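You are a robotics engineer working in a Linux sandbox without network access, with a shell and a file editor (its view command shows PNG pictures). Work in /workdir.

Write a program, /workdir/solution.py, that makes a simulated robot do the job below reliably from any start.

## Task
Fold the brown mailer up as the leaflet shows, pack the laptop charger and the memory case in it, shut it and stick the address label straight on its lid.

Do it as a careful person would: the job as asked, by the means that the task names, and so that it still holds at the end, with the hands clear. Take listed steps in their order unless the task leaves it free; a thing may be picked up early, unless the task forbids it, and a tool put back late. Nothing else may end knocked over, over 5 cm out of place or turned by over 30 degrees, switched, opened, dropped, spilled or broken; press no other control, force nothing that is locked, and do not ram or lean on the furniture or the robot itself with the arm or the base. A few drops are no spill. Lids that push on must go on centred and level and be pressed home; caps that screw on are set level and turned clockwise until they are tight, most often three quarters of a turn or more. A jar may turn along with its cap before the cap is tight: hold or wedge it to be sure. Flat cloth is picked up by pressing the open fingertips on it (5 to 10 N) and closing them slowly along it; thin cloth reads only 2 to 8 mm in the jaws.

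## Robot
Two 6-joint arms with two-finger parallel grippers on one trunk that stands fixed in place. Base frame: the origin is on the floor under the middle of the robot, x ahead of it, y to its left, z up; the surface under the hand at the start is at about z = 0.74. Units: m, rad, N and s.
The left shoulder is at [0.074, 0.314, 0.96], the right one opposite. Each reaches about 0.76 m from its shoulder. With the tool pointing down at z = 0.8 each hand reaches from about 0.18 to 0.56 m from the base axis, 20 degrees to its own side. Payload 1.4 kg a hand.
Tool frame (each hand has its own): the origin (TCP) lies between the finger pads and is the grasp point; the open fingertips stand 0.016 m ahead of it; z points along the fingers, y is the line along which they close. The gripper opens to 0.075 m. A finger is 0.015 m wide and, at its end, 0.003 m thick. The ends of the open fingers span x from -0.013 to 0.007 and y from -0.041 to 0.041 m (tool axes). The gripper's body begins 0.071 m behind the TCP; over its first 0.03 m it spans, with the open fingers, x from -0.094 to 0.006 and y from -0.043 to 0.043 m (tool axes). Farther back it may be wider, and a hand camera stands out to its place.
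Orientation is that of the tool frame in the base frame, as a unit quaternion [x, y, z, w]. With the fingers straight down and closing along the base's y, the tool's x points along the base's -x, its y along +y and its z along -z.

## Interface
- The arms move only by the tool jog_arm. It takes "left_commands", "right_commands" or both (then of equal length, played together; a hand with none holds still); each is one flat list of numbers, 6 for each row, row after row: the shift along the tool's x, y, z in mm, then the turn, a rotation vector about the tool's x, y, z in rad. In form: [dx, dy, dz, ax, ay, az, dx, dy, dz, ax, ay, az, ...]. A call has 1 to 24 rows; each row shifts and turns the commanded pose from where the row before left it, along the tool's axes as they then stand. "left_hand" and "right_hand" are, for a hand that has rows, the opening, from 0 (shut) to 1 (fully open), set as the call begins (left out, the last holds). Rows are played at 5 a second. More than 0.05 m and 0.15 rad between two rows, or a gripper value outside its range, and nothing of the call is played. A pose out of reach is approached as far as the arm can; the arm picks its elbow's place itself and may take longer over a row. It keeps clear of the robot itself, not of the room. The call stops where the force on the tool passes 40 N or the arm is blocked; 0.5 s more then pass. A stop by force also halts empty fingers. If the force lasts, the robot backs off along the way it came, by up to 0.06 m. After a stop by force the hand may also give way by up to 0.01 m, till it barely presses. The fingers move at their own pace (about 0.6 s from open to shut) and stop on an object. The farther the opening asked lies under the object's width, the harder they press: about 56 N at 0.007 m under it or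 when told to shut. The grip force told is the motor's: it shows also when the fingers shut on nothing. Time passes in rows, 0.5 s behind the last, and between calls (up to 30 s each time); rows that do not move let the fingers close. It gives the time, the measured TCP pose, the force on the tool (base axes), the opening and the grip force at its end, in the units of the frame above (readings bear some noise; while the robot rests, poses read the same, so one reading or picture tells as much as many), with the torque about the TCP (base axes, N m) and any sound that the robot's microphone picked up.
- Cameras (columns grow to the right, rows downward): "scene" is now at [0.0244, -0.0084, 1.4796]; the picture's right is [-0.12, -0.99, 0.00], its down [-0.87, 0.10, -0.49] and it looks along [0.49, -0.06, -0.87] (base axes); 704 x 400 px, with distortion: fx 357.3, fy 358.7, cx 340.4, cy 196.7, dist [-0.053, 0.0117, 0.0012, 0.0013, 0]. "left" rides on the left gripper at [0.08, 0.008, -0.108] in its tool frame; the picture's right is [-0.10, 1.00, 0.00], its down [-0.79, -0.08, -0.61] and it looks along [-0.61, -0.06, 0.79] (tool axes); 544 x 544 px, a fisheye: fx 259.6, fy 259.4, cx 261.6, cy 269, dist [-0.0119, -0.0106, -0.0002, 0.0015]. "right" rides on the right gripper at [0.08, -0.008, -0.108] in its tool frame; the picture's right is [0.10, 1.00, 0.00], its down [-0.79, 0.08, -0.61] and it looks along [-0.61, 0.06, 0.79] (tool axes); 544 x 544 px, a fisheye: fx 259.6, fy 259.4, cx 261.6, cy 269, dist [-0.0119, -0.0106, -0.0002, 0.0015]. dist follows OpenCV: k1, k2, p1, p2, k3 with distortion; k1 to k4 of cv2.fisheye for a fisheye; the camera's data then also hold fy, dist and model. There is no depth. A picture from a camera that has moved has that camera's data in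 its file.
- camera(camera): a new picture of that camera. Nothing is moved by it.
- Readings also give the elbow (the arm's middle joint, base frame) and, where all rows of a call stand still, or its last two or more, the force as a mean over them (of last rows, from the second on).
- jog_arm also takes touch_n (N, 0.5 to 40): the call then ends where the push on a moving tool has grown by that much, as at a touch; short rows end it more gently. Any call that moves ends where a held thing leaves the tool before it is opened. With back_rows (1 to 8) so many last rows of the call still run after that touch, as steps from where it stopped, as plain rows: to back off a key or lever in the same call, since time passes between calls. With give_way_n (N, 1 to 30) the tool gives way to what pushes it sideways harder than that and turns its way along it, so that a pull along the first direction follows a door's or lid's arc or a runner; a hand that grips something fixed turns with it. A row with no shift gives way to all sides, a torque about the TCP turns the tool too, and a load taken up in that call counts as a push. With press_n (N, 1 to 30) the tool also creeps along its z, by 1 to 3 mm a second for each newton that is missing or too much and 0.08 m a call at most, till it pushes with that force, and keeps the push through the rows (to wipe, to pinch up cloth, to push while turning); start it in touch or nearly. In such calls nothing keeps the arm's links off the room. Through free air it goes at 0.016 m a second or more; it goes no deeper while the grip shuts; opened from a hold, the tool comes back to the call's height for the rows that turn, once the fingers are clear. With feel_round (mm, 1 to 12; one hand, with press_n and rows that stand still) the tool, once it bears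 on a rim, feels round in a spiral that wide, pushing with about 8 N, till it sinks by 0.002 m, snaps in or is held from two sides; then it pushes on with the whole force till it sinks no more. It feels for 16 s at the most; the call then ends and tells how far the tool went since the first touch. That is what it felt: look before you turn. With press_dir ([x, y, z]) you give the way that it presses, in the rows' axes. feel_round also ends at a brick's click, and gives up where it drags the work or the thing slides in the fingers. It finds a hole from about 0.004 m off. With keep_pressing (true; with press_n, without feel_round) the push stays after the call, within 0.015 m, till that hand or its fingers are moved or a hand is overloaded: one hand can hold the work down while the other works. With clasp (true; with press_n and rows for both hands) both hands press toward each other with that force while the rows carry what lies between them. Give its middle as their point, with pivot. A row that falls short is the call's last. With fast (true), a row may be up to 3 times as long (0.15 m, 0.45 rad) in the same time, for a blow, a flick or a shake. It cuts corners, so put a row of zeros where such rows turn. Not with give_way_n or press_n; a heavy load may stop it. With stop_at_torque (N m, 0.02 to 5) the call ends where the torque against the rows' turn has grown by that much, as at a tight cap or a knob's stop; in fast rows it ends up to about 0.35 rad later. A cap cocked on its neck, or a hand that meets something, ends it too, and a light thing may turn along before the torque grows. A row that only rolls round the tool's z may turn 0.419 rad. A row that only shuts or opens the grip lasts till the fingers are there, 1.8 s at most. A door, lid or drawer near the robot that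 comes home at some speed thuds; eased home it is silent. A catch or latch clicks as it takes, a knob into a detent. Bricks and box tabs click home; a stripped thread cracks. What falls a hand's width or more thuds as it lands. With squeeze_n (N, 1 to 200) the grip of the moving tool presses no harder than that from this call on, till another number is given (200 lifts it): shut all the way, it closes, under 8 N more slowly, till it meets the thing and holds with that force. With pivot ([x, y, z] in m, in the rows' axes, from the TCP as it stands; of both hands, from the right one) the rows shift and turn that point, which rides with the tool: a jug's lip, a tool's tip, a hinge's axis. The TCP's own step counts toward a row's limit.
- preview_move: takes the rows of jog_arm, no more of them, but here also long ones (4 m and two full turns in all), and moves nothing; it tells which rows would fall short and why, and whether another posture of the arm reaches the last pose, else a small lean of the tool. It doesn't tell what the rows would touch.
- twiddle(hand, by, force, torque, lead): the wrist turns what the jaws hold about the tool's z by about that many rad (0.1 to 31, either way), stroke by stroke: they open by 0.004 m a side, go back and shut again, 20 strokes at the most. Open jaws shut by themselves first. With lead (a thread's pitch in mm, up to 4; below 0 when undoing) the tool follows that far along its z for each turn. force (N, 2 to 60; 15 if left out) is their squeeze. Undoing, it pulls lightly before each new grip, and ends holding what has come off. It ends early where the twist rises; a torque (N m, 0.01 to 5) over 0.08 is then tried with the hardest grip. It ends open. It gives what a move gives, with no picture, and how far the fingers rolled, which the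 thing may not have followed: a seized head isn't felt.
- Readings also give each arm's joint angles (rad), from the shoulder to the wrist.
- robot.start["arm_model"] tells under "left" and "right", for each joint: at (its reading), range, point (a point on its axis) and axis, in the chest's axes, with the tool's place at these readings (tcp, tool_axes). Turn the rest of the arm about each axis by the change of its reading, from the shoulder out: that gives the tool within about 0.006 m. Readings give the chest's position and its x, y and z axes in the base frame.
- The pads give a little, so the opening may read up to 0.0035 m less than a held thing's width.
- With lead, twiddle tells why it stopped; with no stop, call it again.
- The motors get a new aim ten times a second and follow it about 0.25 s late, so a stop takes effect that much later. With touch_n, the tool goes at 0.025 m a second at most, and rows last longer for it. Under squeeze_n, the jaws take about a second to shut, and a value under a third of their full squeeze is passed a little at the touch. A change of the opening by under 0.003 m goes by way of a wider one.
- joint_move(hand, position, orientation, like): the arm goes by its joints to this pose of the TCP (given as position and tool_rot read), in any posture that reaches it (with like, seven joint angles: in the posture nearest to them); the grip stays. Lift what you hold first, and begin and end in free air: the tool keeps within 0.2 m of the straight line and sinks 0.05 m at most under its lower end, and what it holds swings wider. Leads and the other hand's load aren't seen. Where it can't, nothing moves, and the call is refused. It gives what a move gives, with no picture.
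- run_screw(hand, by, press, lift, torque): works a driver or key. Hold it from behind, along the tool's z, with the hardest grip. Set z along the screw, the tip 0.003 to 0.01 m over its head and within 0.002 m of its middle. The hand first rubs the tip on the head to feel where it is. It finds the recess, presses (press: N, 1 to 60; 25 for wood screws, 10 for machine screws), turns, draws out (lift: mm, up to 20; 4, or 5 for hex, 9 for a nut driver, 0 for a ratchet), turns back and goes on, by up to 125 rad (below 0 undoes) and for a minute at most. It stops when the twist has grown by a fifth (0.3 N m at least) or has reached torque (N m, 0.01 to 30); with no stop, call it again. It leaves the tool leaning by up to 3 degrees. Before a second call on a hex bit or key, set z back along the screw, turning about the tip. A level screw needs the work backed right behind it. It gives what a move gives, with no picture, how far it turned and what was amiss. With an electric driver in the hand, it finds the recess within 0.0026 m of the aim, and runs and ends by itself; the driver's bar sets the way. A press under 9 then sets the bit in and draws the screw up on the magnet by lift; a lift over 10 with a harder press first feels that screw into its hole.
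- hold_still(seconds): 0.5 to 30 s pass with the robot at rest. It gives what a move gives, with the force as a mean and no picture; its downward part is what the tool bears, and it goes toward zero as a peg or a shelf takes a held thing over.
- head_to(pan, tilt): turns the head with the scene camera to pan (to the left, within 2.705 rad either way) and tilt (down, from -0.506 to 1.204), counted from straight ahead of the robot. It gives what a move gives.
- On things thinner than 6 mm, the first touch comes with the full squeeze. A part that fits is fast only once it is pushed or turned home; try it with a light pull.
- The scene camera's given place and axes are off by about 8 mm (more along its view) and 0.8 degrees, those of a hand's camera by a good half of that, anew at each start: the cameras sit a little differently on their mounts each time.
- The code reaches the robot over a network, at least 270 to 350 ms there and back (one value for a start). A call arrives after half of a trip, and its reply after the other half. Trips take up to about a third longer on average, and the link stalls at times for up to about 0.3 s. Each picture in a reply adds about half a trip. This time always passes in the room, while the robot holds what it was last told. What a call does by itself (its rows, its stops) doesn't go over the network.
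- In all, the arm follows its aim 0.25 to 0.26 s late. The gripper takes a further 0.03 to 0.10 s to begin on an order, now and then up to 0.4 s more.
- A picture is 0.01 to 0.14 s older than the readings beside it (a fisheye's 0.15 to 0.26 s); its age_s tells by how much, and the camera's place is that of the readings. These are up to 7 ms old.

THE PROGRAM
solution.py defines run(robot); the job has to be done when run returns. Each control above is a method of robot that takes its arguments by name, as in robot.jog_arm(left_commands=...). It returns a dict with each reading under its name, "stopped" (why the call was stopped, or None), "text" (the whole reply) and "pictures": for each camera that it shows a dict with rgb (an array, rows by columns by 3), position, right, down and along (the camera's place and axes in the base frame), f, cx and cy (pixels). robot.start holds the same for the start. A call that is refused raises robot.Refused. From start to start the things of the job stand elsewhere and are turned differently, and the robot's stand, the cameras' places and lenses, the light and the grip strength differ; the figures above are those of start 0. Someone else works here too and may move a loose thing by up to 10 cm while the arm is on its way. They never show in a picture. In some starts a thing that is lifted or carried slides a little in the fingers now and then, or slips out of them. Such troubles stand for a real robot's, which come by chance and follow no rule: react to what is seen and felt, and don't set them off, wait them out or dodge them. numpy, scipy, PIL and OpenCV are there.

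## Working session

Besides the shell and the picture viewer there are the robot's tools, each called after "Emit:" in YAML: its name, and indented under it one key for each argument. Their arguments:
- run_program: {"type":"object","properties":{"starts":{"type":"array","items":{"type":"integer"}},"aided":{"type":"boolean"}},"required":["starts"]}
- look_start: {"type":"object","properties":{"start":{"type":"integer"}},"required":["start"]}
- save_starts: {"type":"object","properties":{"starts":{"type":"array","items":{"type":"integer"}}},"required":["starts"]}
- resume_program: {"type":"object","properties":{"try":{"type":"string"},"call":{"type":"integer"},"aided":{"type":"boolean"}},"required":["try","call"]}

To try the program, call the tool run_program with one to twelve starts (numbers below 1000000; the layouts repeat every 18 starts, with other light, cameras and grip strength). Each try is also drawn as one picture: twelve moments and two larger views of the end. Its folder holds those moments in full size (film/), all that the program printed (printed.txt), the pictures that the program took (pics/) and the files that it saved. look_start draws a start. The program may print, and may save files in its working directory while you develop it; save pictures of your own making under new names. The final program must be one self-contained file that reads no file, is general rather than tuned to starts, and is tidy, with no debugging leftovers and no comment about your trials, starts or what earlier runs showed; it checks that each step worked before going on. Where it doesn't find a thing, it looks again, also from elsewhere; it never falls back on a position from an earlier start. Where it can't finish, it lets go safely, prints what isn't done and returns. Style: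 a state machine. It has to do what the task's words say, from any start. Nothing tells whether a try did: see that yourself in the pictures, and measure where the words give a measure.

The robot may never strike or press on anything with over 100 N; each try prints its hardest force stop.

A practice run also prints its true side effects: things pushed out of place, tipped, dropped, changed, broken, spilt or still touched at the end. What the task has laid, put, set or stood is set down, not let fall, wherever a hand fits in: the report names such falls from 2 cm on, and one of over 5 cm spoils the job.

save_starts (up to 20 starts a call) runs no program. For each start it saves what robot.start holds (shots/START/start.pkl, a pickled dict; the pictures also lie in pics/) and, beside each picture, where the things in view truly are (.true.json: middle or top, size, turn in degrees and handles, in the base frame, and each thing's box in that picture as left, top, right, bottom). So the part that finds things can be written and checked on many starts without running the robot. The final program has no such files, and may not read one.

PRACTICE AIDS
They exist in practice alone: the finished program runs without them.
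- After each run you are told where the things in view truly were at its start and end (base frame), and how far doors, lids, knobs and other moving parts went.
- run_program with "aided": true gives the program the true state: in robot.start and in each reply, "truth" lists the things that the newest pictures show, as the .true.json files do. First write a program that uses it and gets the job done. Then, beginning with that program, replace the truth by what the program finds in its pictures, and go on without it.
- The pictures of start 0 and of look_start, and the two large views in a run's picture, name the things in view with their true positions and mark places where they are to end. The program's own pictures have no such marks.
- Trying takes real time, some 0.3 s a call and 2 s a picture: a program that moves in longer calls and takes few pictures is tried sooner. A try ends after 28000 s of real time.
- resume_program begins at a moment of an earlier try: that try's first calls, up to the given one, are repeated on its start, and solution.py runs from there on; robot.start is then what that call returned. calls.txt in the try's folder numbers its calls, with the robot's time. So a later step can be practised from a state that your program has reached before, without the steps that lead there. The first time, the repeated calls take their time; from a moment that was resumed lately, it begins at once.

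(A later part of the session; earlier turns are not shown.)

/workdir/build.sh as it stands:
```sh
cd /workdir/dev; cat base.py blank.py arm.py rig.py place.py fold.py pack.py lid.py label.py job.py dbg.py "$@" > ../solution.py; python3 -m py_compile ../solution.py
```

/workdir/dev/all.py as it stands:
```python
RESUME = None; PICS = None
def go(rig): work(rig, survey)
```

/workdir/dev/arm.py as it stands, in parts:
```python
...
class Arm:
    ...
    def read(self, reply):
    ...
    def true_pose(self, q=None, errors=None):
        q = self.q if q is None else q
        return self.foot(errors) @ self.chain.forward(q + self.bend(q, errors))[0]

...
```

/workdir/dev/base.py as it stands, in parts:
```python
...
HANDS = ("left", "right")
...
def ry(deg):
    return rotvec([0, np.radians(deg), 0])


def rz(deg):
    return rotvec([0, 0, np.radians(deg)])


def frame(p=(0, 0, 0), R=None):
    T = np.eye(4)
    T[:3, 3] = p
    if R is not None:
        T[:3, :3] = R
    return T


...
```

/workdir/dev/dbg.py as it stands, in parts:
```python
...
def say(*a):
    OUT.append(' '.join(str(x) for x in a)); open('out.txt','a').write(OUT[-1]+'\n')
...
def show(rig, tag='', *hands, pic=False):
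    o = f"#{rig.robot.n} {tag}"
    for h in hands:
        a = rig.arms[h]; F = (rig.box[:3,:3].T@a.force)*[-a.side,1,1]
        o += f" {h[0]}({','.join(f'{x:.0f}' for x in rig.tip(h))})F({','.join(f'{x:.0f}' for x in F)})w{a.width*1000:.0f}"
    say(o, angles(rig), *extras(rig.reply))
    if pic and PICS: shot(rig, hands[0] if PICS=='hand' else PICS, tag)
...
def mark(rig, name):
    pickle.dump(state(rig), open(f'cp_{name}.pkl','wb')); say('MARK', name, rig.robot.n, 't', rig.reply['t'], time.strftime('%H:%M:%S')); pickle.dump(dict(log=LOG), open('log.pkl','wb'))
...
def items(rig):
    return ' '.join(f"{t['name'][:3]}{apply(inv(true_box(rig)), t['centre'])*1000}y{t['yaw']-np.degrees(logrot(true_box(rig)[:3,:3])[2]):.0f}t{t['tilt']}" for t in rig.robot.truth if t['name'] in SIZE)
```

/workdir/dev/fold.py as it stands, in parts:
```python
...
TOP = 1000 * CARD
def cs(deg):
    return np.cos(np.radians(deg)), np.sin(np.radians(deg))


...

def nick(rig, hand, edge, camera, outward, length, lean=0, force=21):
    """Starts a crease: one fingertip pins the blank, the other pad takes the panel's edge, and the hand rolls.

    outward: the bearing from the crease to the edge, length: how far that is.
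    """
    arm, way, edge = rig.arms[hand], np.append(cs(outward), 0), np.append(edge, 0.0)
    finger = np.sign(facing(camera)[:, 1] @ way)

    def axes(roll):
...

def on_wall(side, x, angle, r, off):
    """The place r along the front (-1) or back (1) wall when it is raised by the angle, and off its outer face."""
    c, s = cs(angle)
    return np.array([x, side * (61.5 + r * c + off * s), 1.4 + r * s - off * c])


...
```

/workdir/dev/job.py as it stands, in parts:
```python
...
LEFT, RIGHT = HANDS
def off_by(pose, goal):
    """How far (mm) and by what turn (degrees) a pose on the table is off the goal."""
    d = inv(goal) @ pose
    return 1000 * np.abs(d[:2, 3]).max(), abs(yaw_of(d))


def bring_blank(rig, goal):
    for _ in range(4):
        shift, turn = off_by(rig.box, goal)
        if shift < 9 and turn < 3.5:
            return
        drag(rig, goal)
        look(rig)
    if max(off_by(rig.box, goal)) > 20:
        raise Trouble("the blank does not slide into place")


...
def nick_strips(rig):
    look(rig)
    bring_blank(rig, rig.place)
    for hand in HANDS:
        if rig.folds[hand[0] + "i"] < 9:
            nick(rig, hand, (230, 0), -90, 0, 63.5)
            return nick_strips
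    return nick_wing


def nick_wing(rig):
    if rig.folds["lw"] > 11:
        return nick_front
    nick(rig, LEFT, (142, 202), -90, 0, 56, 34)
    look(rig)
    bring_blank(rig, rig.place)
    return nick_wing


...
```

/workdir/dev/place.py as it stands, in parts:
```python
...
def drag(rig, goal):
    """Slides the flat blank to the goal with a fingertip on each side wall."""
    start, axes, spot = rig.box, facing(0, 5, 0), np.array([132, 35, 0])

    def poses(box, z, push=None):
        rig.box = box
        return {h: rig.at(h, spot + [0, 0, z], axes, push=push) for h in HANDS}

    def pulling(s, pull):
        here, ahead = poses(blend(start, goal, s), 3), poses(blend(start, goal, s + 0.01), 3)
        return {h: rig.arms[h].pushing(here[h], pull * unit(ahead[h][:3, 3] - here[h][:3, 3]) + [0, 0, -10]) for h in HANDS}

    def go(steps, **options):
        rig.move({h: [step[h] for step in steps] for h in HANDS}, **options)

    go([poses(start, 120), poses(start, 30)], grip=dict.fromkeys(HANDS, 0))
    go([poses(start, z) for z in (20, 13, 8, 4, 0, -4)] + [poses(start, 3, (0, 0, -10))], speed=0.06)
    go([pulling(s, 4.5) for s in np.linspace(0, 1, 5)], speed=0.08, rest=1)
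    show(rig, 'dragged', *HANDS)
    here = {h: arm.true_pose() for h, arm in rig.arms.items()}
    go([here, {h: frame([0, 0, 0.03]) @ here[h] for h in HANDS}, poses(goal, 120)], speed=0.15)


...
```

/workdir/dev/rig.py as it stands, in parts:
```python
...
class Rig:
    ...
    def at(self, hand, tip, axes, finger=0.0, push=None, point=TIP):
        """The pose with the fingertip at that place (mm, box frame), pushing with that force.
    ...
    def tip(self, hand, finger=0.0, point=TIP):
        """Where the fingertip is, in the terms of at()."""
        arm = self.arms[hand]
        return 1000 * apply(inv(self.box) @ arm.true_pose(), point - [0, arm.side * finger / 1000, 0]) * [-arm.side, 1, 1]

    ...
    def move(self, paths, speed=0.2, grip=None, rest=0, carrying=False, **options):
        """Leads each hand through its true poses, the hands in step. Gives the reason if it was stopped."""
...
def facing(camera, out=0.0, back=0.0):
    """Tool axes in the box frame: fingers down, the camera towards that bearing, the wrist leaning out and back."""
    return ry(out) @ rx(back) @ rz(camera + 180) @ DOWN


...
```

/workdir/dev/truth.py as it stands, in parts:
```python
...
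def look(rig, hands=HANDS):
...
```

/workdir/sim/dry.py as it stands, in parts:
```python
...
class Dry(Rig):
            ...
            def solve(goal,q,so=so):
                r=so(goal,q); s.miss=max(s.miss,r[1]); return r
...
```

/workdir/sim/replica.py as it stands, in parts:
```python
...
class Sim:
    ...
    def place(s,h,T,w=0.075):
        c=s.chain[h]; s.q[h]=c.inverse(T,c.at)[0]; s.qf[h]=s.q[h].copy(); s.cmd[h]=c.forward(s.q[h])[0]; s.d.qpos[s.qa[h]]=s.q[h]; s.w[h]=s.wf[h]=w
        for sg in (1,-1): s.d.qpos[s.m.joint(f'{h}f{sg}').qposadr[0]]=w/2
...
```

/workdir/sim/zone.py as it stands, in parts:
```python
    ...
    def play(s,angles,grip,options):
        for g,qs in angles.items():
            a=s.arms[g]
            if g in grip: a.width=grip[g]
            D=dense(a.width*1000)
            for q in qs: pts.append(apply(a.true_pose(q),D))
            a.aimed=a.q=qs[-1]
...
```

Emit:
run_program:
  starts: [16,2,12]
  aided: true

```text
start 16: the program ran to its end; ended at 535 s after 235 calls; force stops 1, the hardest at 40 N; side effects: none; picture: runs/056_start16/film.png
truly, at the start (base frame, m): brown mailer middle [0.334, -0.023, 0.741], turned -93.0 degrees; laptop charger middle [0.292, 0.352, 0.751], turned -82.0 degrees; brown mailer inside top [0.338, -0.023, 0.743], turned -93.0 degrees; memory case middle [0.493, 0.331, 0.748], turned -21.0 degrees; address label middle [0.476, -0.287, 0.815], turned -76.0 degrees; new keyboard middle [0.41, -0.565, 0.751], turned 0.0 degrees; retaining cap middle [0.431, -0.696, 0.767], turned -90.0 degrees; brown mailer left inner wall middle [0.345, 0.176, 0.741], turned to 0.0 degrees (shut 90.0, open 0.0); brown mailer left front ear middle [0.249, 0.104, 0.741],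 turned to -0.0 degrees (shut 90.0, open 0.0); brown mailer left wall top middle [0.343, 0.142, 0.741], turned to 0.0 degrees (shut 90.0, open 0.0); brown mailer left outer wall middle [0.341, 0.107, 0.741], turned to 0.0 degrees (shut 90.0, open 0.0); label feeder middle [0.501, -0.281, 0.777], turned -76.0 degrees; steel bracket middle [0.475, -0.707, 0.765], turned -90.0 degrees; retaining cap middle [0.519, -0.696, 0.767], turned -90.0 degrees; brown mailer right inner wall middle [0.323, -0.222, 0.741], turned to 0.0 degrees (shut 90.0, open 0.0); brown mailer left back ear middle [0.432, 0.094, 0.741], turned to 0.0 degrees (shut 90.0, open 0.0)
truly, at the end (base frame, m): brown mailer middle [0.354, 0.052, 0.742], turned -93.0 degrees; laptop charger middle [0.244, 0.302, 0.751], turned -89.0 degrees; brown mailer inside top [0.358, 0.052, 0.743], turned -93.0 degrees; memory case middle [0.444, 0.3, 0.748], turned -90.0 degrees; address label middle [0.476, -0.287, 0.815], turned -76.0 degrees; brown mailer right inner wall middle [0.343, -0.146, 0.749], turned to 13.6 degrees (shut 90.0, open 0.0); brown mailer right wall top middle [0.345, -0.113, 0.742], turned to 0.5 degrees (shut 90.0, open 0.0); brown mailer right outer wall middle [0.347, -0.078, 0.742], turned to -0.0 degrees (shut 90.0, open 0.0); brown mailer right back ear middle [0.439, -0.075, 0.742], turned to 0.1 degrees (shut 90.0, open 0.0); brown mailer right front ear middle [0.256, -0.065, 0.742], turned to 0.2 degrees (shut 90.0, open 0.0); label feeder middle [0.501, -0.281, 0.777], turned -76.0 degrees; brown mailer right lid wing middle [0.533, -0.069, 0.742], turned to 0.2 degrees (shut 90.0, open 0.0); brown mailer back wall middle [0.447, 0.047, 0.742], turned to -0.0 degrees (shut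 90.0, open 0.0); brown mailer front wall middle [0.261, 0.057, 0.742], turned to 0.3 degrees (shut 90.0, open 0.0); red plug middle [0.269, 0.515, 0.745], turned -90.0 degrees; brown mailer lid middle [0.538, 0.042, 0.742], turned to 0.0 degrees (shut 90.0, open 0.0)
truly, parts that move: brown mailer left inner wall turns from 90 (shut) to 0 (open) degrees: 0 at the start, -0.2 to 10.3 on the way, 10.3 at the end; brown mailer left front ear turns from 90 (shut) to 0 (open) degrees: -0 at the start, -0 to 1.2 on the way, 0.5 at the end; brown mailer left wall top turns from 90 (shut) to 0 (open) degrees: 0 at the start, -0.6 to 0.5 on the way, 0.3 at the end; brown mailer left outer wall turns from 90 (shut) to 0 (open) degrees: 0 at the start, -0.1 to 0 on the way, -0 at the end; brown mailer right inner wall turns from 90 (shut) to 0 (open) degrees: 0 at the start, -0.1 to 33.7 on the way, 13.6 at the end; brown mailer left back ear turns from 90 (shut) to 0 (open) degrees: 0 at the start, 0 to 0.1 on the way, 0.1 at the end; brown mailer right wall top turns from 90 (shut) to 0 (open) degrees: 0 at the start, -0.5 to 9 on the way, 0.5 at the end; brown mailer right outer wall turns from 90 (shut) to 0 (open) degrees: 0 at the start, -0.2 to 0.2 on the way, -0 at the end

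start 2: the program ran to its end; ended at 637 s after 271 calls; force stops 0; side effects: none; picture: runs/056_start2/film.png
truly, at the start (base frame, m): brown mailer middle [0.37, 0.094, 0.741], turned -96.0 degrees; laptop charger middle [0.578, 0.259, 0.751], turned 10.0 degrees; brown mailer inside top [0.374, 0.093, 0.743], turned -96.0 degrees; memory case middle [0.338, 0.434, 0.748], turned 150.0 degrees; address label middle [0.473, -0.351, 0.815], turned -107.0 degrees; brown mailer right front ear middle [0.266, -0.018, 0.741], turned to -0.0 degrees (shut 90.0, open 0.0); brown mailer left front ear middle [0.292, 0.225, 0.741], turned to -0.0 degrees (shut 90.0, open 0.0); brown mailer left outer wall middle [0.384, 0.223, 0.741], turned to 0.0 degrees (shut 90.0, open 0.0); brown mailer left wall top middle [0.387, 0.258, 0.741], turned to 0.0 degrees (shut 90.0, open 0.0); brown mailer right outer wall middle [0.357, -0.036, 0.741], turned to 0.0 degrees (shut 90.0, open 0.0); brown mailer right wall top middle [0.353, -0.07, 0.741], turned to 0.0 degrees (shut 90.0, open 0.0); brown mailer right inner wall middle [0.349, -0.104, 0.741], turned to 0.0 degrees (shut 90.0, open 0.0); brown mailer left inner wall middle [0.391, 0.292, 0.741], turned to 0.0 degrees (shut 90.0, open 0.0); brown mailer front wall middle [0.278, 0.103, 0.741], turned to 0.0 degrees (shut 90.0, open 0.0); brown mailer left back ear middle [0.474, 0.206, 0.741], turned to 0.0 degrees (shut 90.0, open 0.0); brown mailer right back ear middle [0.449, -0.038, 0.741], turned to 0.0 degrees (shut 90.0, open 0.0)
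truly, at the end (base frame, m): brown mailer middle [0.384, 0.015, 0.742], turned -91.0 degrees; laptop charger middle [0.469, 0.273, 0.751], turned -90.0 degrees; brown mailer inside top [0.388, 0.015, 0.743], turned -91.0 degrees; memory case middle [0.273, 0.272, 0.748], turned 90.0 degrees; address label middle [0.473, -0.351, 0.815], turned -107.0 degrees; brown mailer left inner wall middle [0.388, 0.213, 0.75], turned to 14.7 degrees (shut 90.0, open 0.0); brown mailer left wall top middle [0.387, 0.18, 0.742], turned to 0.4 degrees (shut 90.0, open 0.0); brown mailer left outer wall middle [0.386, 0.145, 0.742], turned to -0.0 degrees (shut 90.0, open 0.0); brown mailer left back ear middle [0.478, 0.136, 0.742], turned to 0.4 degrees (shut 90.0, open 0.0); brown mailer left front ear middle [0.294, 0.139, 0.742], turned to 0.4 degrees (shut 90.0, open 0.0); brown mailer left lid wing middle [0.571, 0.122, 0.742], turned to 0.3 degrees (shut 90.0, open 0.0); brown mailer back wall middle [0.477, 0.013, 0.742], turned to -0.0 degrees (shut 90.0, open 0.0); brown mailer front wall middle [0.291, 0.017, 0.742], turned to 0.3 degrees (shut 90.0, open 0.0); brown mailer lid middle [0.568, 0.011, 0.742], turned to 0.0 degrees (shut 90.0, open 0.0); label feeder middle [0.498, -0.359, 0.777], turned -107.0 degrees; new keyboard middle [0.46, -0.515, 0.751], turned 0.0 degrees
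truly, parts that move: brown mailer right front ear turns from 90 (shut) to 0 (open) degrees: -0 at the start, -0 to -0 on the way, 0 at the end; brown mailer left front ear turns from 90 (shut) to 0 (open) degrees: -0 at the start, -0 to 0.4 on the way, 0.4 at the end; brown mailer left outer wall turns from 90 (shut) to 0 (open) degrees: 0 at the start, -0.2 to 0.1 on the way, -0 at the end; brown mailer left wall top turns from 90 (shut) to 0 (open) degrees: 0 at the start, -1.2 to 8.8 on the way, 0.4 at the end; brown mailer right outer wall turns from 90 (shut) to 0 (open) degrees: 0 at the start, 0 to 0.1 on the way, -0 at the end; brown mailer right wall top turns from 90 (shut) to 0 (open) degrees: 0 at the start, 0 to 0.4 on the way, 0.4 at the end; brown mailer right inner wall turns from 90 (shut) to 0 (open) degrees: 0 at the start, -0.1 to 0 on the way, -0.1 at the end; brown mailer left inner wall turns from 90 (shut) to 0 (open) degrees: 0 at the start, 0 to 35.4 on the way, 14.7 at the end

start 12: the program ran to its end; ended at 410 s after 189 calls; force stops 2, the hardest at 40 N; side effects: none; picture: runs/056_start12/film.png
truly, at the start (base frame, m): brown mailer middle [0.325, -0.125, 0.741], turned -83.0 degrees; laptop charger middle [0.367, 0.224, 0.751], turned 43.0 degrees; brown mailer inside top [0.329, -0.125, 0.743], turned -83.0 degrees; memory case middle [0.615, 0.172, 0.748], turned 120.0 degrees; address label middle [0.413, -0.418, 0.815], turned -85.0 degrees; brown mailer left inner wall middle [0.302, 0.072, 0.741], turned to 0.0 degrees (shut 90.0, open 0.0); brown mailer left wall top middle [0.306, 0.038, 0.741], turned to 0.0 degrees (shut 90.0, open 0.0); brown mailer right outer wall middle [0.341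, -0.255, 0.741], turned to 0.0 degrees (shut 90.0, open 0.0); brown mailer left outer wall middle [0.31, 0.004, 0.741], turned to 0.0 degrees (shut 90.0, open 0.0); brown mailer right wall top middle [0.345, -0.289, 0.741], turned to 0.0 degrees (shut 90.0, open 0.0); brown mailer left front ear middle [0.22, -0.015, 0.741], turned to -0.0 degrees (shut 90.0, open 0.0); brown mailer right front ear middle [0.249, -0.258, 0.741], turned to -0.0 degrees (shut 90.0, open 0.0); brown mailer right back ear middle [0.431, -0.236, 0.741], turned to 0.0 degrees (shut 90.0, open 0.0); brown mailer right inner wall middle [0.349, -0.323, 0.741], turned to 0.0 degrees (shut 90.0, open 0.0); brown mailer front wall middle [0.233, -0.136, 0.741], turned to 0.0 degrees (shut 90.0, open 0.0); brown mailer back wall middle [0.418, -0.114, 0.741], turned to -0.0 degrees (shut 90.0, open 0.0)
truly, at the end (base frame, m): brown mailer middle [0.368, 0.006, 0.742], turned -91.0 degrees; laptop charger middle [0.263, 0.262, 0.751], turned -90.0 degrees; brown mailer inside top [0.372, 0.006, 0.743], turned -91.0 degrees; memory case middle [0.463, 0.265, 0.748], turned 89.0 degrees; address label middle [0.413, -0.418, 0.815], turned -85.0 degrees; brown mailer left inner wall middle [0.373, 0.205, 0.742], turned to 1.2 degrees (shut 90.0, open 0.0); brown mailer left wall top middle [0.372, 0.171, 0.742], turned to 0.4 degrees (shut 90.0, open 0.0); brown mailer left outer wall middle [0.371, 0.136, 0.742], turned to -0.0 degrees (shut 90.0, open 0.0); brown mailer left front ear middle [0.279, 0.131, 0.742], turned to 0.2 degrees (shut 90.0, open 0.0); brown mailer left back ear middle [0.462, 0.126, 0.742], turned to 0.2 degrees (shut 90.0, open 0.0); brown mailer left lid wing middle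 [0.556, 0.112, 0.742], turned to 0.2 degrees (shut 90.0, open 0.0); brown mailer front wall middle [0.275, 0.008, 0.742], turned to 0.6 degrees (shut 90.0, open 0.0); brown mailer back wall middle [0.461, 0.004, 0.742], turned to -0.0 degrees (shut 90.0, open 0.0); red lead middle [0.42, 0.415, 0.743]; red plug middle [0.269, 0.415, 0.745], turned -90.0 degrees; label feeder middle [0.438, -0.415, 0.777], turned -85.0 degrees
truly, parts that move: brown mailer left inner wall turns from 90 (shut) to 0 (open) degrees: 0 at the start, 0 to 2 on the way, 1.2 at the end; brown mailer left wall top turns from 90 (shut) to 0 (open) degrees: 0 at the start, -0.6 to 0.6 on the way, 0.4 at the end; brown mailer right outer wall turns from 90 (shut) to 0 (open) degrees: 0 at the start, 0 to 0 on the way, -0 at the end; brown mailer left outer wall turns from 90 (shut) to 0 (open) degrees: 0 at the start, -0.1 to 0.1 on the way, -0 at the end; brown mailer right wall top turns from 90 (shut) to 0 (open) degrees: 0 at the start, 0 to 0.5 on the way, 0.2 at the end; brown mailer left front ear turns from 90 (shut) to 0 (open) degrees: -0 at the start, -0 to 0.2 on the way, 0.2 at the end; brown mailer right front ear turns from 90 (shut) to 0 (open) degrees: -0 at the start, -0 to 0.2 on the way, 0 at the end; brown mailer right back ear turns from 90 (shut) to 0 (open) degrees: 0 at the start, 0 to 0.1 on the way, 0.1 at the end
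```

```bash
cd /workdir; for d in $(ls -d runs/* | tail -3); do echo $d; grep MARK $d/out.txt | sed -n '1p;$p'; tail -5 $d/out.txt; done
```

```text
runs/056_start12
MARK survey1 0 t 0.0 18:36:09
MARK nick_strips6 173 t 374.3 18:45:02
                 ~~~~^^^^^^^^^^^^^
  File "solution.py", line 1441, in work
    raise Trouble(f"{state.__name__} does not succeed")
<run_path>.Trouble: nick_strips does not succeed

runs/056_start16
MARK survey1 0 t 0.0 18:36:09
MARK nick_strips6 225 t 514.0 18:47:48
                 ~~~~^^^^^^^^^^^^^
  File "solution.py", line 1441, in work
    raise Trouble(f"{state.__name__} does not succeed")
<run_path>.Trouble: nick_strips does not succeed

runs/056_start2
MARK survey1 0 t 0.0 18:36:09
MARK nick_strips6 237 t 551.8 18:48:54
                 ~~~~^^^^^^^^^^^^^
  File "solution.py", line 1441, in work
    raise Trouble(f"{state.__name__} does not succeed")
<run_path>.Trouble: nick_strips does not succeed
```

```bash
cd /workdir; for s in 16 2 12; do echo == $s; grep -v '^  \|Trace' runs/056_start$s/out.txt | sed -n '/nick_strips1/,$p' | grep -v 'open\|nicked' | cut -c1-150 | head -26; done; grep -h 'cal \|place\|moved\|MISS' runs/056*/out.txt | cut -c1-150
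```

```text
== 16
MARK nick_strips1 67 t 127.1 18:38:55
#69 look  |349,-23,-92
#72 dragged l(121,47,3)F(-3,-0,11)w0 r(140,25,3)F(3,-1,10)w0  |351,37,-94
#75 look  |351,37,-94
#78 dragged l(122,44,3)F(-6,2,11)w0 r(140,27,3)F(4,-0,7)w0  |351,42,-93
#81 look  |351,42,-93
#84 dragged l(122,42,3)F(-5,1,12)w0 r(142,27,3)F(5,-2,8)w0  |351,43,-93
#87 look  |351,43,-93
#90 dragged l(124,42,3)F(-5,1,12)w0 r(141,27,3)F(4,-1,8)w0  |351,43,-93
#93 look  |351,43,-93
#95 down [236.3  -3.1  -0.6] l(199,-3,1)F(-2,1,19)w75  |351,43,-93
#96 felt 0.1 [228.   0.   0.] l(203,-3,3)F(-1,-2,13)w51  |352,40,-93
#98 roll 0.1 l(183,-3,22)F(2,1,17)w61  |353,38,-93
MARK nick_strips2 101 t 211.1 18:40:52
#103 look  |353,36,-93
#106 dragged l(122,44,3)F(-5,1,11)w0 r(141,27,3)F(4,-0,7)w0  |352,42,-93
#109 look  |352,42,-93
#112 dragged l(123,44,3)F(-5,2,12)w0 r(143,28,3)F(4,-0,9)w0  |352,42,-93
#115 look  |352,42,-93
#118 dragged l(123,45,3)F(-4,0,12)w0 r(143,28,3)F(5,-1,7)w0  |352,42,-93
#121 look  |352,42,-93
#124 dragged l(123,44,3)F(-4,2,12)w0 r(142,27,3)F(5,-1,7)w0  |352,42,-93
#127 look  |352,42,-93
#129 down [236.5   0.6  -0.6] l(199,1,1)F(-0,1,22)w75  |352,42,-93
#130 felt 0.1 [230.1   0.    0. ] l(204,1,3)F(-3,-0,14)w52  |353,41,-92
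#132 roll 0.0 l(185,0,22)F(2,2,18)w61 li=2 |353,39,-92
== 2
MARK nick_strips1 67 t 131.7 18:39:04
#69 look  |386,24,-88
#72 dragged l(135,39,4)F(3,3,12)w0 r(130,46,3)F(0,4,12)w0  |386,24,-88
#75 look  |386,24,-88
#78 dragged l(134,40,4)F(1,4,12)w0 r(130,46,3)F(-1,5,10)w0  |386,24,-88
#81 look  |386,24,-88
#84 dragged l(134,40,3)F(5,1,13)w0 r(130,46,3)F(-0,4,11)w0  |386,24,-88
#87 look  |386,24,-88
#90 dragged l(135,40,4)F(2,3,12)w0 r(130,46,3)F(-0,4,11)w0  |386,24,-88
#93 look  |386,24,-88
#95 down [238.9  -1.    0.7] l(202,-1,2)F(-1,3,20)w74  |386,24,-88
#96 felt 0.1 [230.7   0.    0. ] l(205,-0,4)F(-2,2,14)w51  |386,24,-88
#98 roll 0.0 l(186,-1,23)F(1,2,16)w61  |387,21,-88
MARK nick_strips2 101 t 215.0 18:40:57
#103 look  |387,21,-88
#106 dragged l(132,42,4)F(0,3,13)w0 r(133,46,3)F(1,5,12)w0  |387,21,-88
#109 look  |387,21,-88
#112 dragged l(132,42,4)F(0,3,12)w0 r(133,46,3)F(1,6,11)w0  |387,21,-88
#115 look  |387,21,-88
#118 dragged l(134,42,4)F(1,4,12)w0 r(133,47,3)F(2,5,9)w0  |387,21,-88
#121 look  |387,21,-88
#124 dragged l(133,42,4)F(0,2,12)w0 r(134,47,3)F(4,4,10)w0  |387,21,-88
#127 look  |387,21,-88
#129 down [237.7   0.6   0.5] l(200,1,2)F(-0,-2,22)w75  |387,21,-88
#130 felt 0.1 [229.1   0.    0. ] l(203,1,4)F(-2,1,14)w52  |387,19,-88
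#132 roll 0.0 l(185,-0,23)F(0,1,19)w61  |388,17,-88
== 12
MARK nick_strips1 87 t 176.0 18:40:00
#89 look  |353,-91,-89
#92 dragged l(123,39,3)F(-6,2,8)w0 r(139,23,3)F(4,-3,10)w0  |361,-3,-93
#95 look  |361,-3,-93
#98 dragged l(128,38,2)F(-4,-2,11)w0 r(135,25,3)F(3,-1,8)w0  |364,12,-92
#101 look  |364,12,-92
#103 down [236.7  -2.2  -1.3] l(199,-2,-0)F(-2,1,18)w74  |364,12,-92
#104 felt 0.0 [230.8   0.    0. ] l(205,-3,3)F(-1,-2,13)w51  |365,10,-92
#106 roll 0.1 l(185,-4,20)F(1,-0,16)w61  |365,8,-92
MARK nick_strips2 109 t 229.3 18:41:20
#111 look  |365,5,-92
#114 dragged l(128,37,2)F(-5,-0,10)w0 r(134,27,3)F(3,-2,8)w0  |365,12,-92
#117 look  |365,12,-92
#119 down [236.2  -1.9  -1.2] l(199,-2,-0)F(-3,-0,19)w74  |365,12,-92
#120 felt 0.1 [229.   0.   0.] l(204,-2,3)F(-1,2,13)w51  |365,8,-92
#122 roll 0.1 l(182,-4,20)F(2,1,16)w61  |366,5,-92
MARK nick_strips3 125 t 265.7 18:42:22
#127 look  |366,4,-92
#130 dragged l(127,37,2)F(-4,2,11)w0 r(136,27,3)F(4,-1,9)w0  |365,12,-91
#133 look  |365,12,-91
#135 down [236.   -2.4  -1.1] l(199,-3,-0)F(-1,3,17)w74  |365,12,-91
#136 felt 0.1 [229.4   0.    0. ] l(204,-3,3)F(-2,2,13)w51 li=2 |366,9,-91
#138 roll 0.1 l(183,-5,20)F(1,1,16)w61  |366,6,-91
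MARK nick_strips4 141 t 302.4 18:43:21
#143 look  |366,5,-91
#146 dragged l(129,35,2)F(-5,0,10)w0 r(133,29,3)F(4,-0,9)w0  |366,14,-91
place [359.  20.] edge 212.00000000000006
cal [347.  -89.6 740. ] [0.9 1.2 1.4 1.8 1.6 1.5 1.5 0.9 0.8 1.4 1.7 1.1 1.1 0.8]
moved (np.float64(59.60756329841341), np.float64(1.0000000000000073))
place [357.  48.] edge 210.00000000000006
cal [357.3 -27.1 740. ] [1.2 0.8 0.7 0.9 1.5 1.6 0.7 1.1 0.6 0.9 1.  1.3 1.3]
place [387.  20.] edge 240.00000000000009
cal [398.6  21.5 740. ] [0.7 1.1 0.8 1.1 0.9 0.7 1.  1.1 1.  1.2 0.8 1.3 0.9]
```

```bash
cd /workdir; grep -l squeeze_n runs/*/calls.txt | tr '\n' ' '; ls runs/056_start2 | tr '\n' ' '; grep -h -A3 'down \[' runs/03[0-4]*/out.txt | cut -c1-140 | tail -32; grep -B3 'roll.*[lr]i=[23][0-9]' runs/056*/out.txt | cut -d- -f2- | cut -c1-140
```

```text
calls.txt cp_lay_ready1.pkl cp_lay_ready2.pkl cp_lay_ready3.pkl cp_learn_hands1.pkl cp_nick_strips1.pkl cp_nick_strips2.pkl cp_nick_strips3.pkl cp_nick_strips4.pkl cp_nick_strips5.pkl cp_nick_strips6.pkl cp_survey1.pkl film film.png log.pkl out.txt pics printed.txt solution.py #74 down [  49.2 -133.9    0. ] l(49,-97,1)F(-0,0,18)w75 li=16 ri=16 |343,11,-94
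#75 felt 0.1 [  50.  -125.6    0. ] l(48,-100,3)F(-2,3,14)w52 li=16 ri=15 |344,11,-94
#76 open [  48.9 -125.1    0.2] l(49,-88,1)F(1,-2,20)w74 li=16 ri=15 |344,11,-94
#77 roll 0.1 l(49,-80,22)F(-2,2,19)w61 F=2 li=15 ri=15 |346,10,-94
--
#84 down [  51.2 -131.9    0.6] l(51,-95,1)F(-1,-2,19)w74 F=2 li=15 ri=15 |346,10,-94
#85 felt 0.1 [  50.  -122.5    0. ] l(49,-97,3)F(-2,3,14)w51 F=2 li=15 ri=15 |350,10,-95
#86 open [  50.8 -121.4    0.6] l(51,-84,1)F(1,-4,20)w75 F=2 li=15 ri=15 |350,10,-95
#87 roll 0.1 l(50,-75,22)F(-2,3,22)w63 F=15 li=15 ri=15 |351,9,-95
--
#94 down [  49.9 -131.5    0.8] l(50,-94,2)F(-1,-1,19)w74 F=15 li=15 ri=15 |351,9,-95
#95 felt 0.2 [  50.  -120.7    0. ] l(49,-95,3)F(-1,2,14)w52 F=16 li=15 ri=15 |353,9,-95
#96 open [  50.  -120.     0.4] l(50,-83,1)F(-1,-2,20)w75 F=16 li=15 ri=15 |354,9,-95
#97 roll 0.0 l(49,-76,21)F(-1,2,18)w60 F=56 li=15 ri=15 |358,8,-95
#229 down [237.6   0.1  -0.8] r(200,-0,0)F(1,-0,18)w74  |354,49,-93
#230 felt 0.0 [231.   0.   0.] r(205,1,2)F(-3,1,14)w51  |353,50,-93
#231 open [230.5   0.7  -0.6] r(193,1,0)F(1,-1,20)w74  |353,50,-93
0,22)F(-0,0,18)w62 ri=34 rt=9 |354,52,-93
-
#265 down [236.7   0.5   0.7] l(199,-0,2)F(0,-1,22)w74 li=3 |383,18,-91
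#266 felt 0.1 [230.5   0.    0. ] l(205,1,4)F(-1,1,15)w52 li=5 |384,18,-91
#267 open [230.7   0.8   1. ] l(193,0,2)F(-1,2,20)w74 li=4 |384,18,-91
0,2,19)w62 li=35 lt=9 |384,15,-91
```

```bash
cd /workdir; python3 - <<'E'
p='/workdir/dev/fold.py'; s=open(p).read()
a=s.index('def nick('); b=s.index('def on_wall')
s=s[:a]+'''def nick(rig, hand, edge, camera, outward, length, lean=0, force=22):
    """Starts a crease: one fingertip pins the blank, the other pad takes the panel's edge, and the hand rolls.

    outward: the bearing from the crease to the edge, length: how far from the edge the blank is pinned.
    """
    arm, way = rig.arms[hand], np.append(cs(outward), 0)
    finger, wide = np.sign(facing(camera)[:, 1] @ way), length + 9

    def pose(span, roll, force=force, z=0):
        axes = rz(outward) @ ry(-roll) @ facing(camera - outward, 0, lean)
        return rig.at(hand, np.append(edge, TOP + z) - length * way, axes, -finger * span / 2, (0, 0, -force))

    rig.move({hand: [pose(wide, -2, 0, z) for z in (90, 18, 9, 5, 2, 0, -2)]}, grip={hand: wide / 1000})
    rig.move({hand: [pose(wide, -0.5)]}, speed=0.12)
    show(rig, f'down {rig.tip(hand, finger * wide / 2)}', hand)
    rig.move({hand: [pose(length, -1)]}, grip={hand: 0}, rest=4, squeeze_n=SQ)
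    show(rig, f"felt {arm.squeeze} {rig.tip(hand, finger * 500 * arm.width)}", hand, pic=True)
    if 1000 * arm.width > length - 12:
        rig.move({hand: [pose(length - 2, roll) for roll in np.arange(3, 43, 3)]})
        show(rig, f"roll {arm.squeeze}", hand, pic=True)
        rig.move({hand: [pose(length, roll) for roll in (30, 18)]}, grip={hand: wide / 1000}, squeeze_n=200)
    here = arm.true_pose()
    rig.move({hand: [here] + [frame([0, 0, z]) @ here for z in (0.004, 0.012, 0.1)]}, grip={hand: 0.075}, squeeze_n=200)
    show(rig, 'nicked', hand)


SQ = 8
'''+s[b:]
open(p,'w').write(s)
p='/workdir/dev/place.py'; s=open(p).read()
s=s.replace("""    show(rig, 'dragged', *HANDS)
""","""    aims, ends = {h: arm.goal for h, arm in rig.arms.items()}, poses(goal, 3)
    for _ in range(2):
        show(rig, 'dragged', *HANDS)
        lags = {h: (ends[h] - arm.true_pose())[:3, 3] * [1, 1, 0] for h, arm in rig.arms.items()}
        aims = {h: frame(np.clip(1.3 * lags[h], -0.02, 0.02)) @ aims[h] for h in HANDS}
        go([aims], speed=0.06, rest=1)
    show(rig, 'dragged', *HANDS)
""")
open(p,'w').write(s)
p='/workdir/dev/job.py'; s=open(p).read()
s=s.replace("shift < 9 and turn < 3.5","shift < 13 and turn < 4").replace("-90, 0, 63.5)","-90, 0, 65)").replace("-90, 0, 56, 34","-90, 0, 57, 34")
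open(p,'w').write(s)
E
cat > dev/x.py <<'E'
RESUME = '/workdir/runs/056_start12/cp_nick_strips1.pkl'; PICS = None
def go(rig):
    look(rig); drag(rig, rig.place); look(rig); say(off_by(rig.box, rig.place))
    for h in HANDS: nick(rig, h, (230, 0), -90, 0, 65); look(rig)
    nick(rig, LEFT, (142, 202), -90, 0, 57, 34); look(rig)
    nick(rig, LEFT, (50, -124.5), 0, -90, 65, 0, 27); look(rig); mark(rig, 'nicked')
E
./build.sh truth.py x.py
```

```text
(no output)
```

Emit:
resume_program:
  try: "runs/056_start12"
  call: 87
  aided: true

```text
start 12: the program ran to its end; ended at 279 s after 42 calls; force stops 0; side effects: none; picture: runs/057_start12/film.png
truly, at the start (base frame, m): brown mailer middle [0.325, -0.125, 0.741], turned -83.0 degrees; laptop charger middle [0.367, 0.224, 0.751], turned 43.0 degrees; brown mailer inside top [0.329, -0.125, 0.743], turned -83.0 degrees; memory case middle [0.615, 0.172, 0.748], turned 120.0 degrees; address label middle [0.413, -0.418, 0.815], turned -85.0 degrees; brown mailer left inner wall middle [0.302, 0.072, 0.741], turned to 0.0 degrees (shut 90.0, open 0.0); brown mailer left wall top middle [0.306, 0.038, 0.741], turned to 0.0 degrees (shut 90.0, open 0.0); brown mailer right outer wall middle [0.341, -0.255, 0.741], turned to 0.0 degrees (shut 90.0, open 0.0); brown mailer left outer wall middle [0.31, 0.004, 0.741], turned to 0.0 degrees (shut 90.0, open 0.0); brown mailer right wall top middle [0.345, -0.289, 0.741], turned to 0.0 degrees (shut 90.0, open 0.0); brown mailer left front ear middle [0.22, -0.015, 0.741], turned to -0.0 degrees (shut 90.0, open 0.0); brown mailer right front ear middle [0.249, -0.258, 0.741], turned to -0.0 degrees (shut 90.0, open 0.0); brown mailer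 right back ear middle [0.431, -0.236, 0.741], turned to 0.0 degrees (shut 90.0, open 0.0); brown mailer right inner wall middle [0.349, -0.323, 0.741], turned to 0.0 degrees (shut 90.0, open 0.0); brown mailer front wall middle [0.233, -0.136, 0.741], turned to 0.0 degrees (shut 90.0, open 0.0); brown mailer back wall middle [0.418, -0.114, 0.741], turned to -0.0 degrees (shut 90.0, open 0.0)
truly, at the end (base frame, m): brown mailer middle [0.355, 0.005, 0.742], turned -92.0 degrees; laptop charger middle [0.263, 0.262, 0.751], turned -90.0 degrees; brown mailer inside top [0.359, 0.005, 0.743], turned -92.0 degrees; memory case middle [0.463, 0.265, 0.748], turned 89.0 degrees; address label middle [0.413, -0.418, 0.815], turned -85.0 degrees; red plug middle [0.269, 0.415, 0.745], turned -90.0 degrees; label feeder middle [0.438, -0.415, 0.777], turned -85.0 degrees; yellow plug middle [0.268, 0.525, 0.746], turned -90.0 degrees; red lead middle [0.42, 0.415, 0.743]; orange plug middle [0.27, 0.58, 0.744], turned -90.0 degrees; yellow lead middle [0.42, 0.525, 0.743]; orange lead middle [0.42, 0.578, 0.743]; brown mailer left inner wall middle [0.363, 0.203, 0.747], turned to 9.3 degrees (shut 90.0, open 0.0); brown mailer right inner wall middle [0.347, -0.194, 0.742], turned to 0.0 degrees (shut 90.0, open 0.0); brown mailer left wall top middle [0.362, 0.169, 0.742], turned to -0.3 degrees (shut 90.0, open 0.0); brown mailer right wall top middle [0.348, -0.16, 0.742], turned to 0.0 degrees (shut 90.0, open 0.0)
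truly, parts that move: brown mailer left inner wall turns from 90 (shut) to 0 (open) degrees: 0 at the start, -0.1 to 9.3 on the way, 9.3 at the end; brown mailer left wall top turns from 90 (shut) to 0 (open) degrees: 0 at the start, -0.4 to 0.6 on the way, -0.3 at the end; brown mailer right outer wall turns from 90 (shut) to 0 (open) degrees: 0 at the start, -0.1 to 0.2 on the way, 0.2 at the end; brown mailer left outer wall turns from 90 (shut) to 0 (open) degrees: 0 at the start, -0.1 to 0.2 on the way, 0.2 at the end; brown mailer right wall top turns from 90 (shut) to 0 (open) degrees: 0 at the start, 0 to 0.7 on the way, 0 at the end; brown mailer left front ear turns from 90 (shut) to 0 (open) degrees: -0 at the start, -0 to 0.2 on the way, 0.2 at the end; brown mailer right front ear turns from 90 (shut) to 0 (open) degrees: -0 at the start, -0 to 0.2 on the way, 0.2 at the end; brown mailer right back ear turns from 90 (shut) to 0 (open) degrees: 0 at the start, 0 to 0.1 on the way, 0.1 at the end
```

```bash
cd /workdir; cat $(ls -d runs/* | tail -1)/out.txt | cut -c1-150
```

```text
#89 look  |353,-91,-89
#92 dragged l(126,40,3)F(-5,0,9)w0 r(136,23,3)F(2,-1,9)w0  |362,-1,-93
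#93 dragged l(132,39,2)F(-6,1,10)w0 r(131,26,3)F(2,-4,10)w0  |363,3,-93
#94 dragged l(132,39,2)F(-5,2,9)w0 r(132,27,3)F(3,-5,11)w0  |363,4,-92
#97 look  |363,4,-92
(np.float64(14.547370271934316), np.float64(1.8771091887484355))
#99 down [238.8  -2.3  -1.5] l(202,-2,-1)F(3,-1,20)w74  |363,4,-92
#100 felt 8.7 [231.4  -2.8  -1.3] l(199,-3,-0)F(2,2,20)w64  |363,5,-92
#101 roll 0.0 l(182,-5,15)F(-2,5,14)w42 li=9 |363,5,-92
#103 nicked l(205,-7,114)F(1,-1,-2)w74 li=9 |363,6,-92
#105 look li=9 |363,6,-92
#107 down [238.2  -3.8  -0.6] r(201,-4,0)F(3,0,17)w74  |363,6,-92
#108 felt 6.5 [230.4  -3.7  -1. ] r(198,-3,0)F(1,2,19)w66  |363,5,-92
#109 roll 0.0 r(177,-5,9)F(-4,6,11)w16  |361,1,-92
#111 nicked r(209,-5,115)F(0,-1,-1)w74  |361,0,-92
#113 look li=9 |361,0,-92
#115 down [147.6 199.7  -3.2] l(115,200,-2)F(3,-5,24)w66 li=9 |362,0,-93
#116 felt 9.2 [139.7 199.6  -2.8] l(112,200,-2)F(3,-3,23)w56 li=9 |363,1,-92
#117 roll 5.9 l(102,202,17)F(2,-1,21)w49 li=9 lw=43 |363,1,-92
#119 nicked l(120,202,111)F(1,-0,-1)w75 li=9 lw=14 |363,1,-92
#121 look li=9 |363,1,-92
#123 down [  50.9 -137.3   -1.2] l(51,-100,-1)F(-4,-3,23)w75 li=9 |363,1,-92
#124 felt 6.5 [  50.3 -127.1   -1.5] l(50,-95,-1)F(-3,-2,22)w64 li=9 |362,1,-92
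#125 roll 0.1 l(52,-74,9)F(-6,6,14)w24 li=9 |358,2,-92
#127 nicked l(55,-102,114)F(-2,-0,-1)w74 li=9 |355,5,-92
#129 look li=9 |355,5,-92
MARK nicked 129 t 278.4 19:01:37
```

```bash
cd /workdir; python3 - <<'E'
p='/workdir/dev/fold.py'; s=open(p).read()
s=s.replace("""        rig.move({hand: [pose(length - 2, roll) for roll in np.arange(3, 43, 3)]})
        show(rig, f"roll {arm.squeeze}", hand, pic=True)
""","""        for rolls in ROLLS:
            rig.play({hand: [arm.solve(pose(length - 2, roll), arm.aimed)[0] for roll in rolls]}, {}, dict(fast=True))
            show(rig, f"roll {rolls[-1]} {arm.squeeze}", hand, pic=True)
""").replace("SQ = 8\n","SQ = 8; ROLLS = ()\n")
open(p,'w').write(s)
E
cat > dev/x.py <<'E'
RESUME = '/workdir/runs/056_start12/cp_nick_strips1.pkl'; PICS = None
def go(rig):
    global SQ, ROLLS
    look(rig); drag(rig, rig.place); look(rig)
    SQ, ROLLS = 14, [(3,), (6,), (12,), (18,), (24,), (32,), (40,)]
    nick(rig, LEFT, (230, 0), -90, 0, 65, force=26); look(rig)
    SQ, ROLLS = 14, [(18, 40)]
    nick(rig, RIGHT, (230, 0), -90, 0, 65, force=26); look(rig)
    SQ, ROLLS = 14, [(6, 12, 18, 24, 32, 40)]
    nick(rig, LEFT, (50, -124.5), 0, -90, 65, 0, 27); look(rig)
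    SQ, ROLLS = 8, [(3,), (6,), (12,), (18,), (24,), (32,), (40,)]
    nick(rig, LEFT, (142, 202), -90, 0, 57, 34); look(rig)
E
./build.sh truth.py x.py
```

```text
(no output)
```

Emit:
resume_program:
  try: "runs/056_start12"
  call: 87
  aided: true

```text
start 12: the program ran to its end; ended at 286 s after 54 calls; force stops 0; side effects: none; picture: runs/058_start12/film.png
truly, at the start (base frame, m): brown mailer middle [0.325, -0.125, 0.741], turned -83.0 degrees; laptop charger middle [0.367, 0.224, 0.751], turned 43.0 degrees; brown mailer inside top [0.329, -0.125, 0.743], turned -83.0 degrees; memory case middle [0.615, 0.172, 0.748], turned 120.0 degrees; address label middle [0.413, -0.418, 0.815], turned -85.0 degrees; brown mailer left inner wall middle [0.302, 0.072, 0.741], turned to 0.0 degrees (shut 90.0, open 0.0); brown mailer left wall top middle [0.306, 0.038, 0.741], turned to 0.0 degrees (shut 90.0, open 0.0); brown mailer right outer wall middle [0.341, -0.255, 0.741], turned to 0.0 degrees (shut 90.0, open 0.0); brown mailer left outer wall middle [0.31, 0.004, 0.741], turned to 0.0 degrees (shut 90.0, open 0.0); brown mailer right wall top middle [0.345, -0.289, 0.741], turned to 0.0 degrees (shut 90.0, open 0.0); brown mailer left front ear middle [0.22, -0.015, 0.741], turned to -0.0 degrees (shut 90.0, open 0.0); brown mailer right front ear middle [0.249, -0.258, 0.741], turned to -0.0 degrees (shut 90.0, open 0.0); brown mailer right back ear middle [0.431, -0.236, 0.741], turned to 0.0 degrees (shut 90.0, open 0.0); brown mailer right inner wall middle [0.349, -0.323, 0.741], turned to 0.0 degrees (shut 90.0, open 0.0); brown mailer front wall middle [0.233, -0.136, 0.741], turned to 0.0 degrees (shut 90.0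, open 0.0); brown mailer back wall middle [0.418, -0.114, 0.741], turned to -0.0 degrees (shut 90.0, open 0.0)
truly, at the end (base frame, m): brown mailer middle [0.36, 0.01, 0.742], turned -93.0 degrees; laptop charger middle [0.263, 0.262, 0.751], turned -90.0 degrees; brown mailer inside top [0.364, 0.01, 0.743], turned -93.0 degrees; memory case middle [0.463, 0.265, 0.748], turned 89.0 degrees; address label middle [0.413, -0.418, 0.815], turned -85.0 degrees; red plug middle [0.269, 0.415, 0.745], turned -90.0 degrees; yellow plug middle [0.268, 0.525, 0.746], turned -90.0 degrees; label feeder middle [0.438, -0.415, 0.777], turned -85.0 degrees; red lead middle [0.42, 0.415, 0.743]; orange plug middle [0.27, 0.58, 0.744], turned -90.0 degrees; yellow lead middle [0.42, 0.525, 0.743]; orange lead middle [0.42, 0.578, 0.743]; brown mailer left inner wall middle [0.369, 0.208, 0.75], turned to 14.0 degrees (shut 90.0, open 0.0); brown mailer right inner wall middle [0.35, -0.187, 0.749], turned to 15.6 degrees (shut 90.0, open 0.0); brown mailer left wall top middle [0.367, 0.175, 0.742], turned to 0.7 degrees (shut 90.0, open 0.0); brown mailer left front ear middle [0.274, 0.137, 0.745], turned to 0.1 degrees (shut 90.0, open 0.0)
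truly, parts that move: brown mailer left inner wall turns from 90 (shut) to 0 (open) degrees: 0 at the start, -0.1 to 38.4 on the way, 14 at the end; brown mailer left wall top turns from 90 (shut) to 0 (open) degrees: 0 at the start, 0 to 8.5 on the way, 0.7 at the end; brown mailer right outer wall turns from 90 (shut) to 0 (open) degrees: 0 at the start, -0.1 to 0.3 on the way, 0.3 at the end; brown mailer left outer wall turns from 90 (shut) to 0 (open) degrees: 0 at the start, -0.2 to 0.3 on the way, 0.1 at the end; brown mailer right wall top turns from 90 (shut) to 0 (open) degrees: 0 at the start, -1.3 to 0.9 on the way, -1.1 at the end; brown mailer left front ear turns from 90 (shut) to 0 (open) degrees: -0 at the start, -0 to 0.1 on the way, 0.1 at the end; brown mailer right front ear turns from 90 (shut) to 0 (open) degrees: -0 at the start, -0 to 0.1 on the way, 0.1 at the end; brown mailer right back ear turns from 90 (shut) to 0 (open) degrees: 0 at the start, 0 to 0.1 on the way, 0.1 at the end
```

```bash
cd /workdir; grep -v 'dragged\|nicked' $(ls -d runs/* | tail -1)/out.txt | cut -c1-150
```

```text
#89 look  |353,-91,-89
#97 look  |363,4,-92
#99 down [239.   -2.6  -1.9] l(202,-2,-1)F(3,-1,23)w74  |363,4,-92
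#100 felt 11.6 [231.7  -3.   -1.8] l(200,-3,-1)F(2,2,23)w64  |363,5,-92
#101 roll 3 11.5 l(199,-3,1)F(4,2,22)w64 li=3 |363,5,-92
#102 roll 6 11.0 l(198,-3,3)F(4,2,22)w64 li=6 |363,5,-92
#103 roll 12 10.1 l(196,-3,6)F(4,1,21)w64 li=10 lt=4 |363,5,-92
#104 roll 18 9.5 l(194,-3,10)F(3,2,20)w64 li=13 lt=7 |363,5,-92
#105 roll 24 15.6 l(193,-3,13)F(3,1,21)w64 li=18 lt=8 |363,5,-92
#106 roll 32 12.3 l(190,-3,17)F(2,2,20)w63 li=29 lt=7 |363,5,-92
#107 roll 40 9.3 l(187,-4,20)F(1,5,18)w62 li=38 lt=6 |363,5,-92
#111 look li=14 |363,5,-92
#113 down [238.7  -3.4  -1.2] r(202,-3,-0)F(3,2,23)w74  |363,5,-92
#114 felt 10.2 [230.   -3.7  -1.2] r(198,-4,-0)F(3,2,22)w64  |363,4,-92
#115 roll 40 14.1 r(188,-4,20)F(-2,7,17)w57 ri=42 |364,6,-93
#119 look li=14 ri=16 |364,6,-93
#121 down [  50.9 -138.5   -1.7] l(51,-101,-1)F(-3,-3,24)w74 li=14 |364,6,-93
#122 felt 15.1 [  50.6 -126.8   -1.7] l(50,-96,-1)F(-2,-2,22)w62 li=14 |363,6,-93
#123 roll 40 0.0 l(53,-81,15)F(-1,1,17)w43 F=5 li=14 |362,7,-93
#127 look li=14 ri=16 |358,9,-93
#129 down [146.  199.   -3.5] l(113,199,-2)F(3,-6,25)w66 li=14 |359,9,-93
#130 felt 5.3 [142.3 200.   -3.1] l(112,200,-2)F(3,-6,25)w61 li=14 |360,10,-93
#131 roll 3 14.7 l(111,200,-0)F(4,-7,26)w61 li=14 lw=3 |360,10,-93
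#132 roll 6 10.5 l(112,201,1)F(4,-6,25)w56 li=14 lw=6 |360,10,-93
#133 roll 12 9.0 l(111,201,4)F(5,-7,25)w56 li=14 lw=12 |360,10,-93
#134 roll 18 8.0 l(109,201,8)F(3,-5,24)w56 li=14 lw=20 |360,10,-93
#135 roll 24 5.3 l(107,202,10)F(3,-4,24)w55 li=14 lw=26 |360,10,-93
#136 roll 32 5.5 l(106,202,14)F(2,-4,23)w52 li=14 lw=33 |360,10,-93
#137 roll 40 0.1 l(98,203,9)F(1,-1,20)w28 li=14 lw=11 |360,11,-93
#141 look li=14 ri=16 |360,10,-93
```

```bash
cd /workdir; python3 - <<'E'
p='/workdir/dev/fold.py'; s=open(p).read()
a=s.index("        for rolls in ROLLS:"); b=s.index("        rig.move({hand: [pose(length, roll) for roll in (30, 18)]}")
s=s[:a]+"""        rig.play({hand: [arm.solve(pose(length - 2, roll), arm.aimed)[0] for roll in (10, 26, 41)]}, {}, dict(fast=True))
        show(rig, f"roll {arm.squeeze}", hand, pic=True)
"""+s[b:]
s=s.replace("SQ = 8; ROLLS = ()\n\n\n","").replace("squeeze_n=SQ","squeeze_n=15").replace("lean=0, force=22","lean=0, force=26")
open(p,'w').write(s)
p='/workdir/dev/job.py'; s=open(p).read()
s=s.replace("shift < 13 and turn < 4","shift < 16 and turn < 4.5").replace("65, 0, 27)","65)").replace("goal)) > 20","goal)) > 25")
open(p,'w').write(s)
E
./build.sh truth.py all.py
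```

```text
(no output)
```

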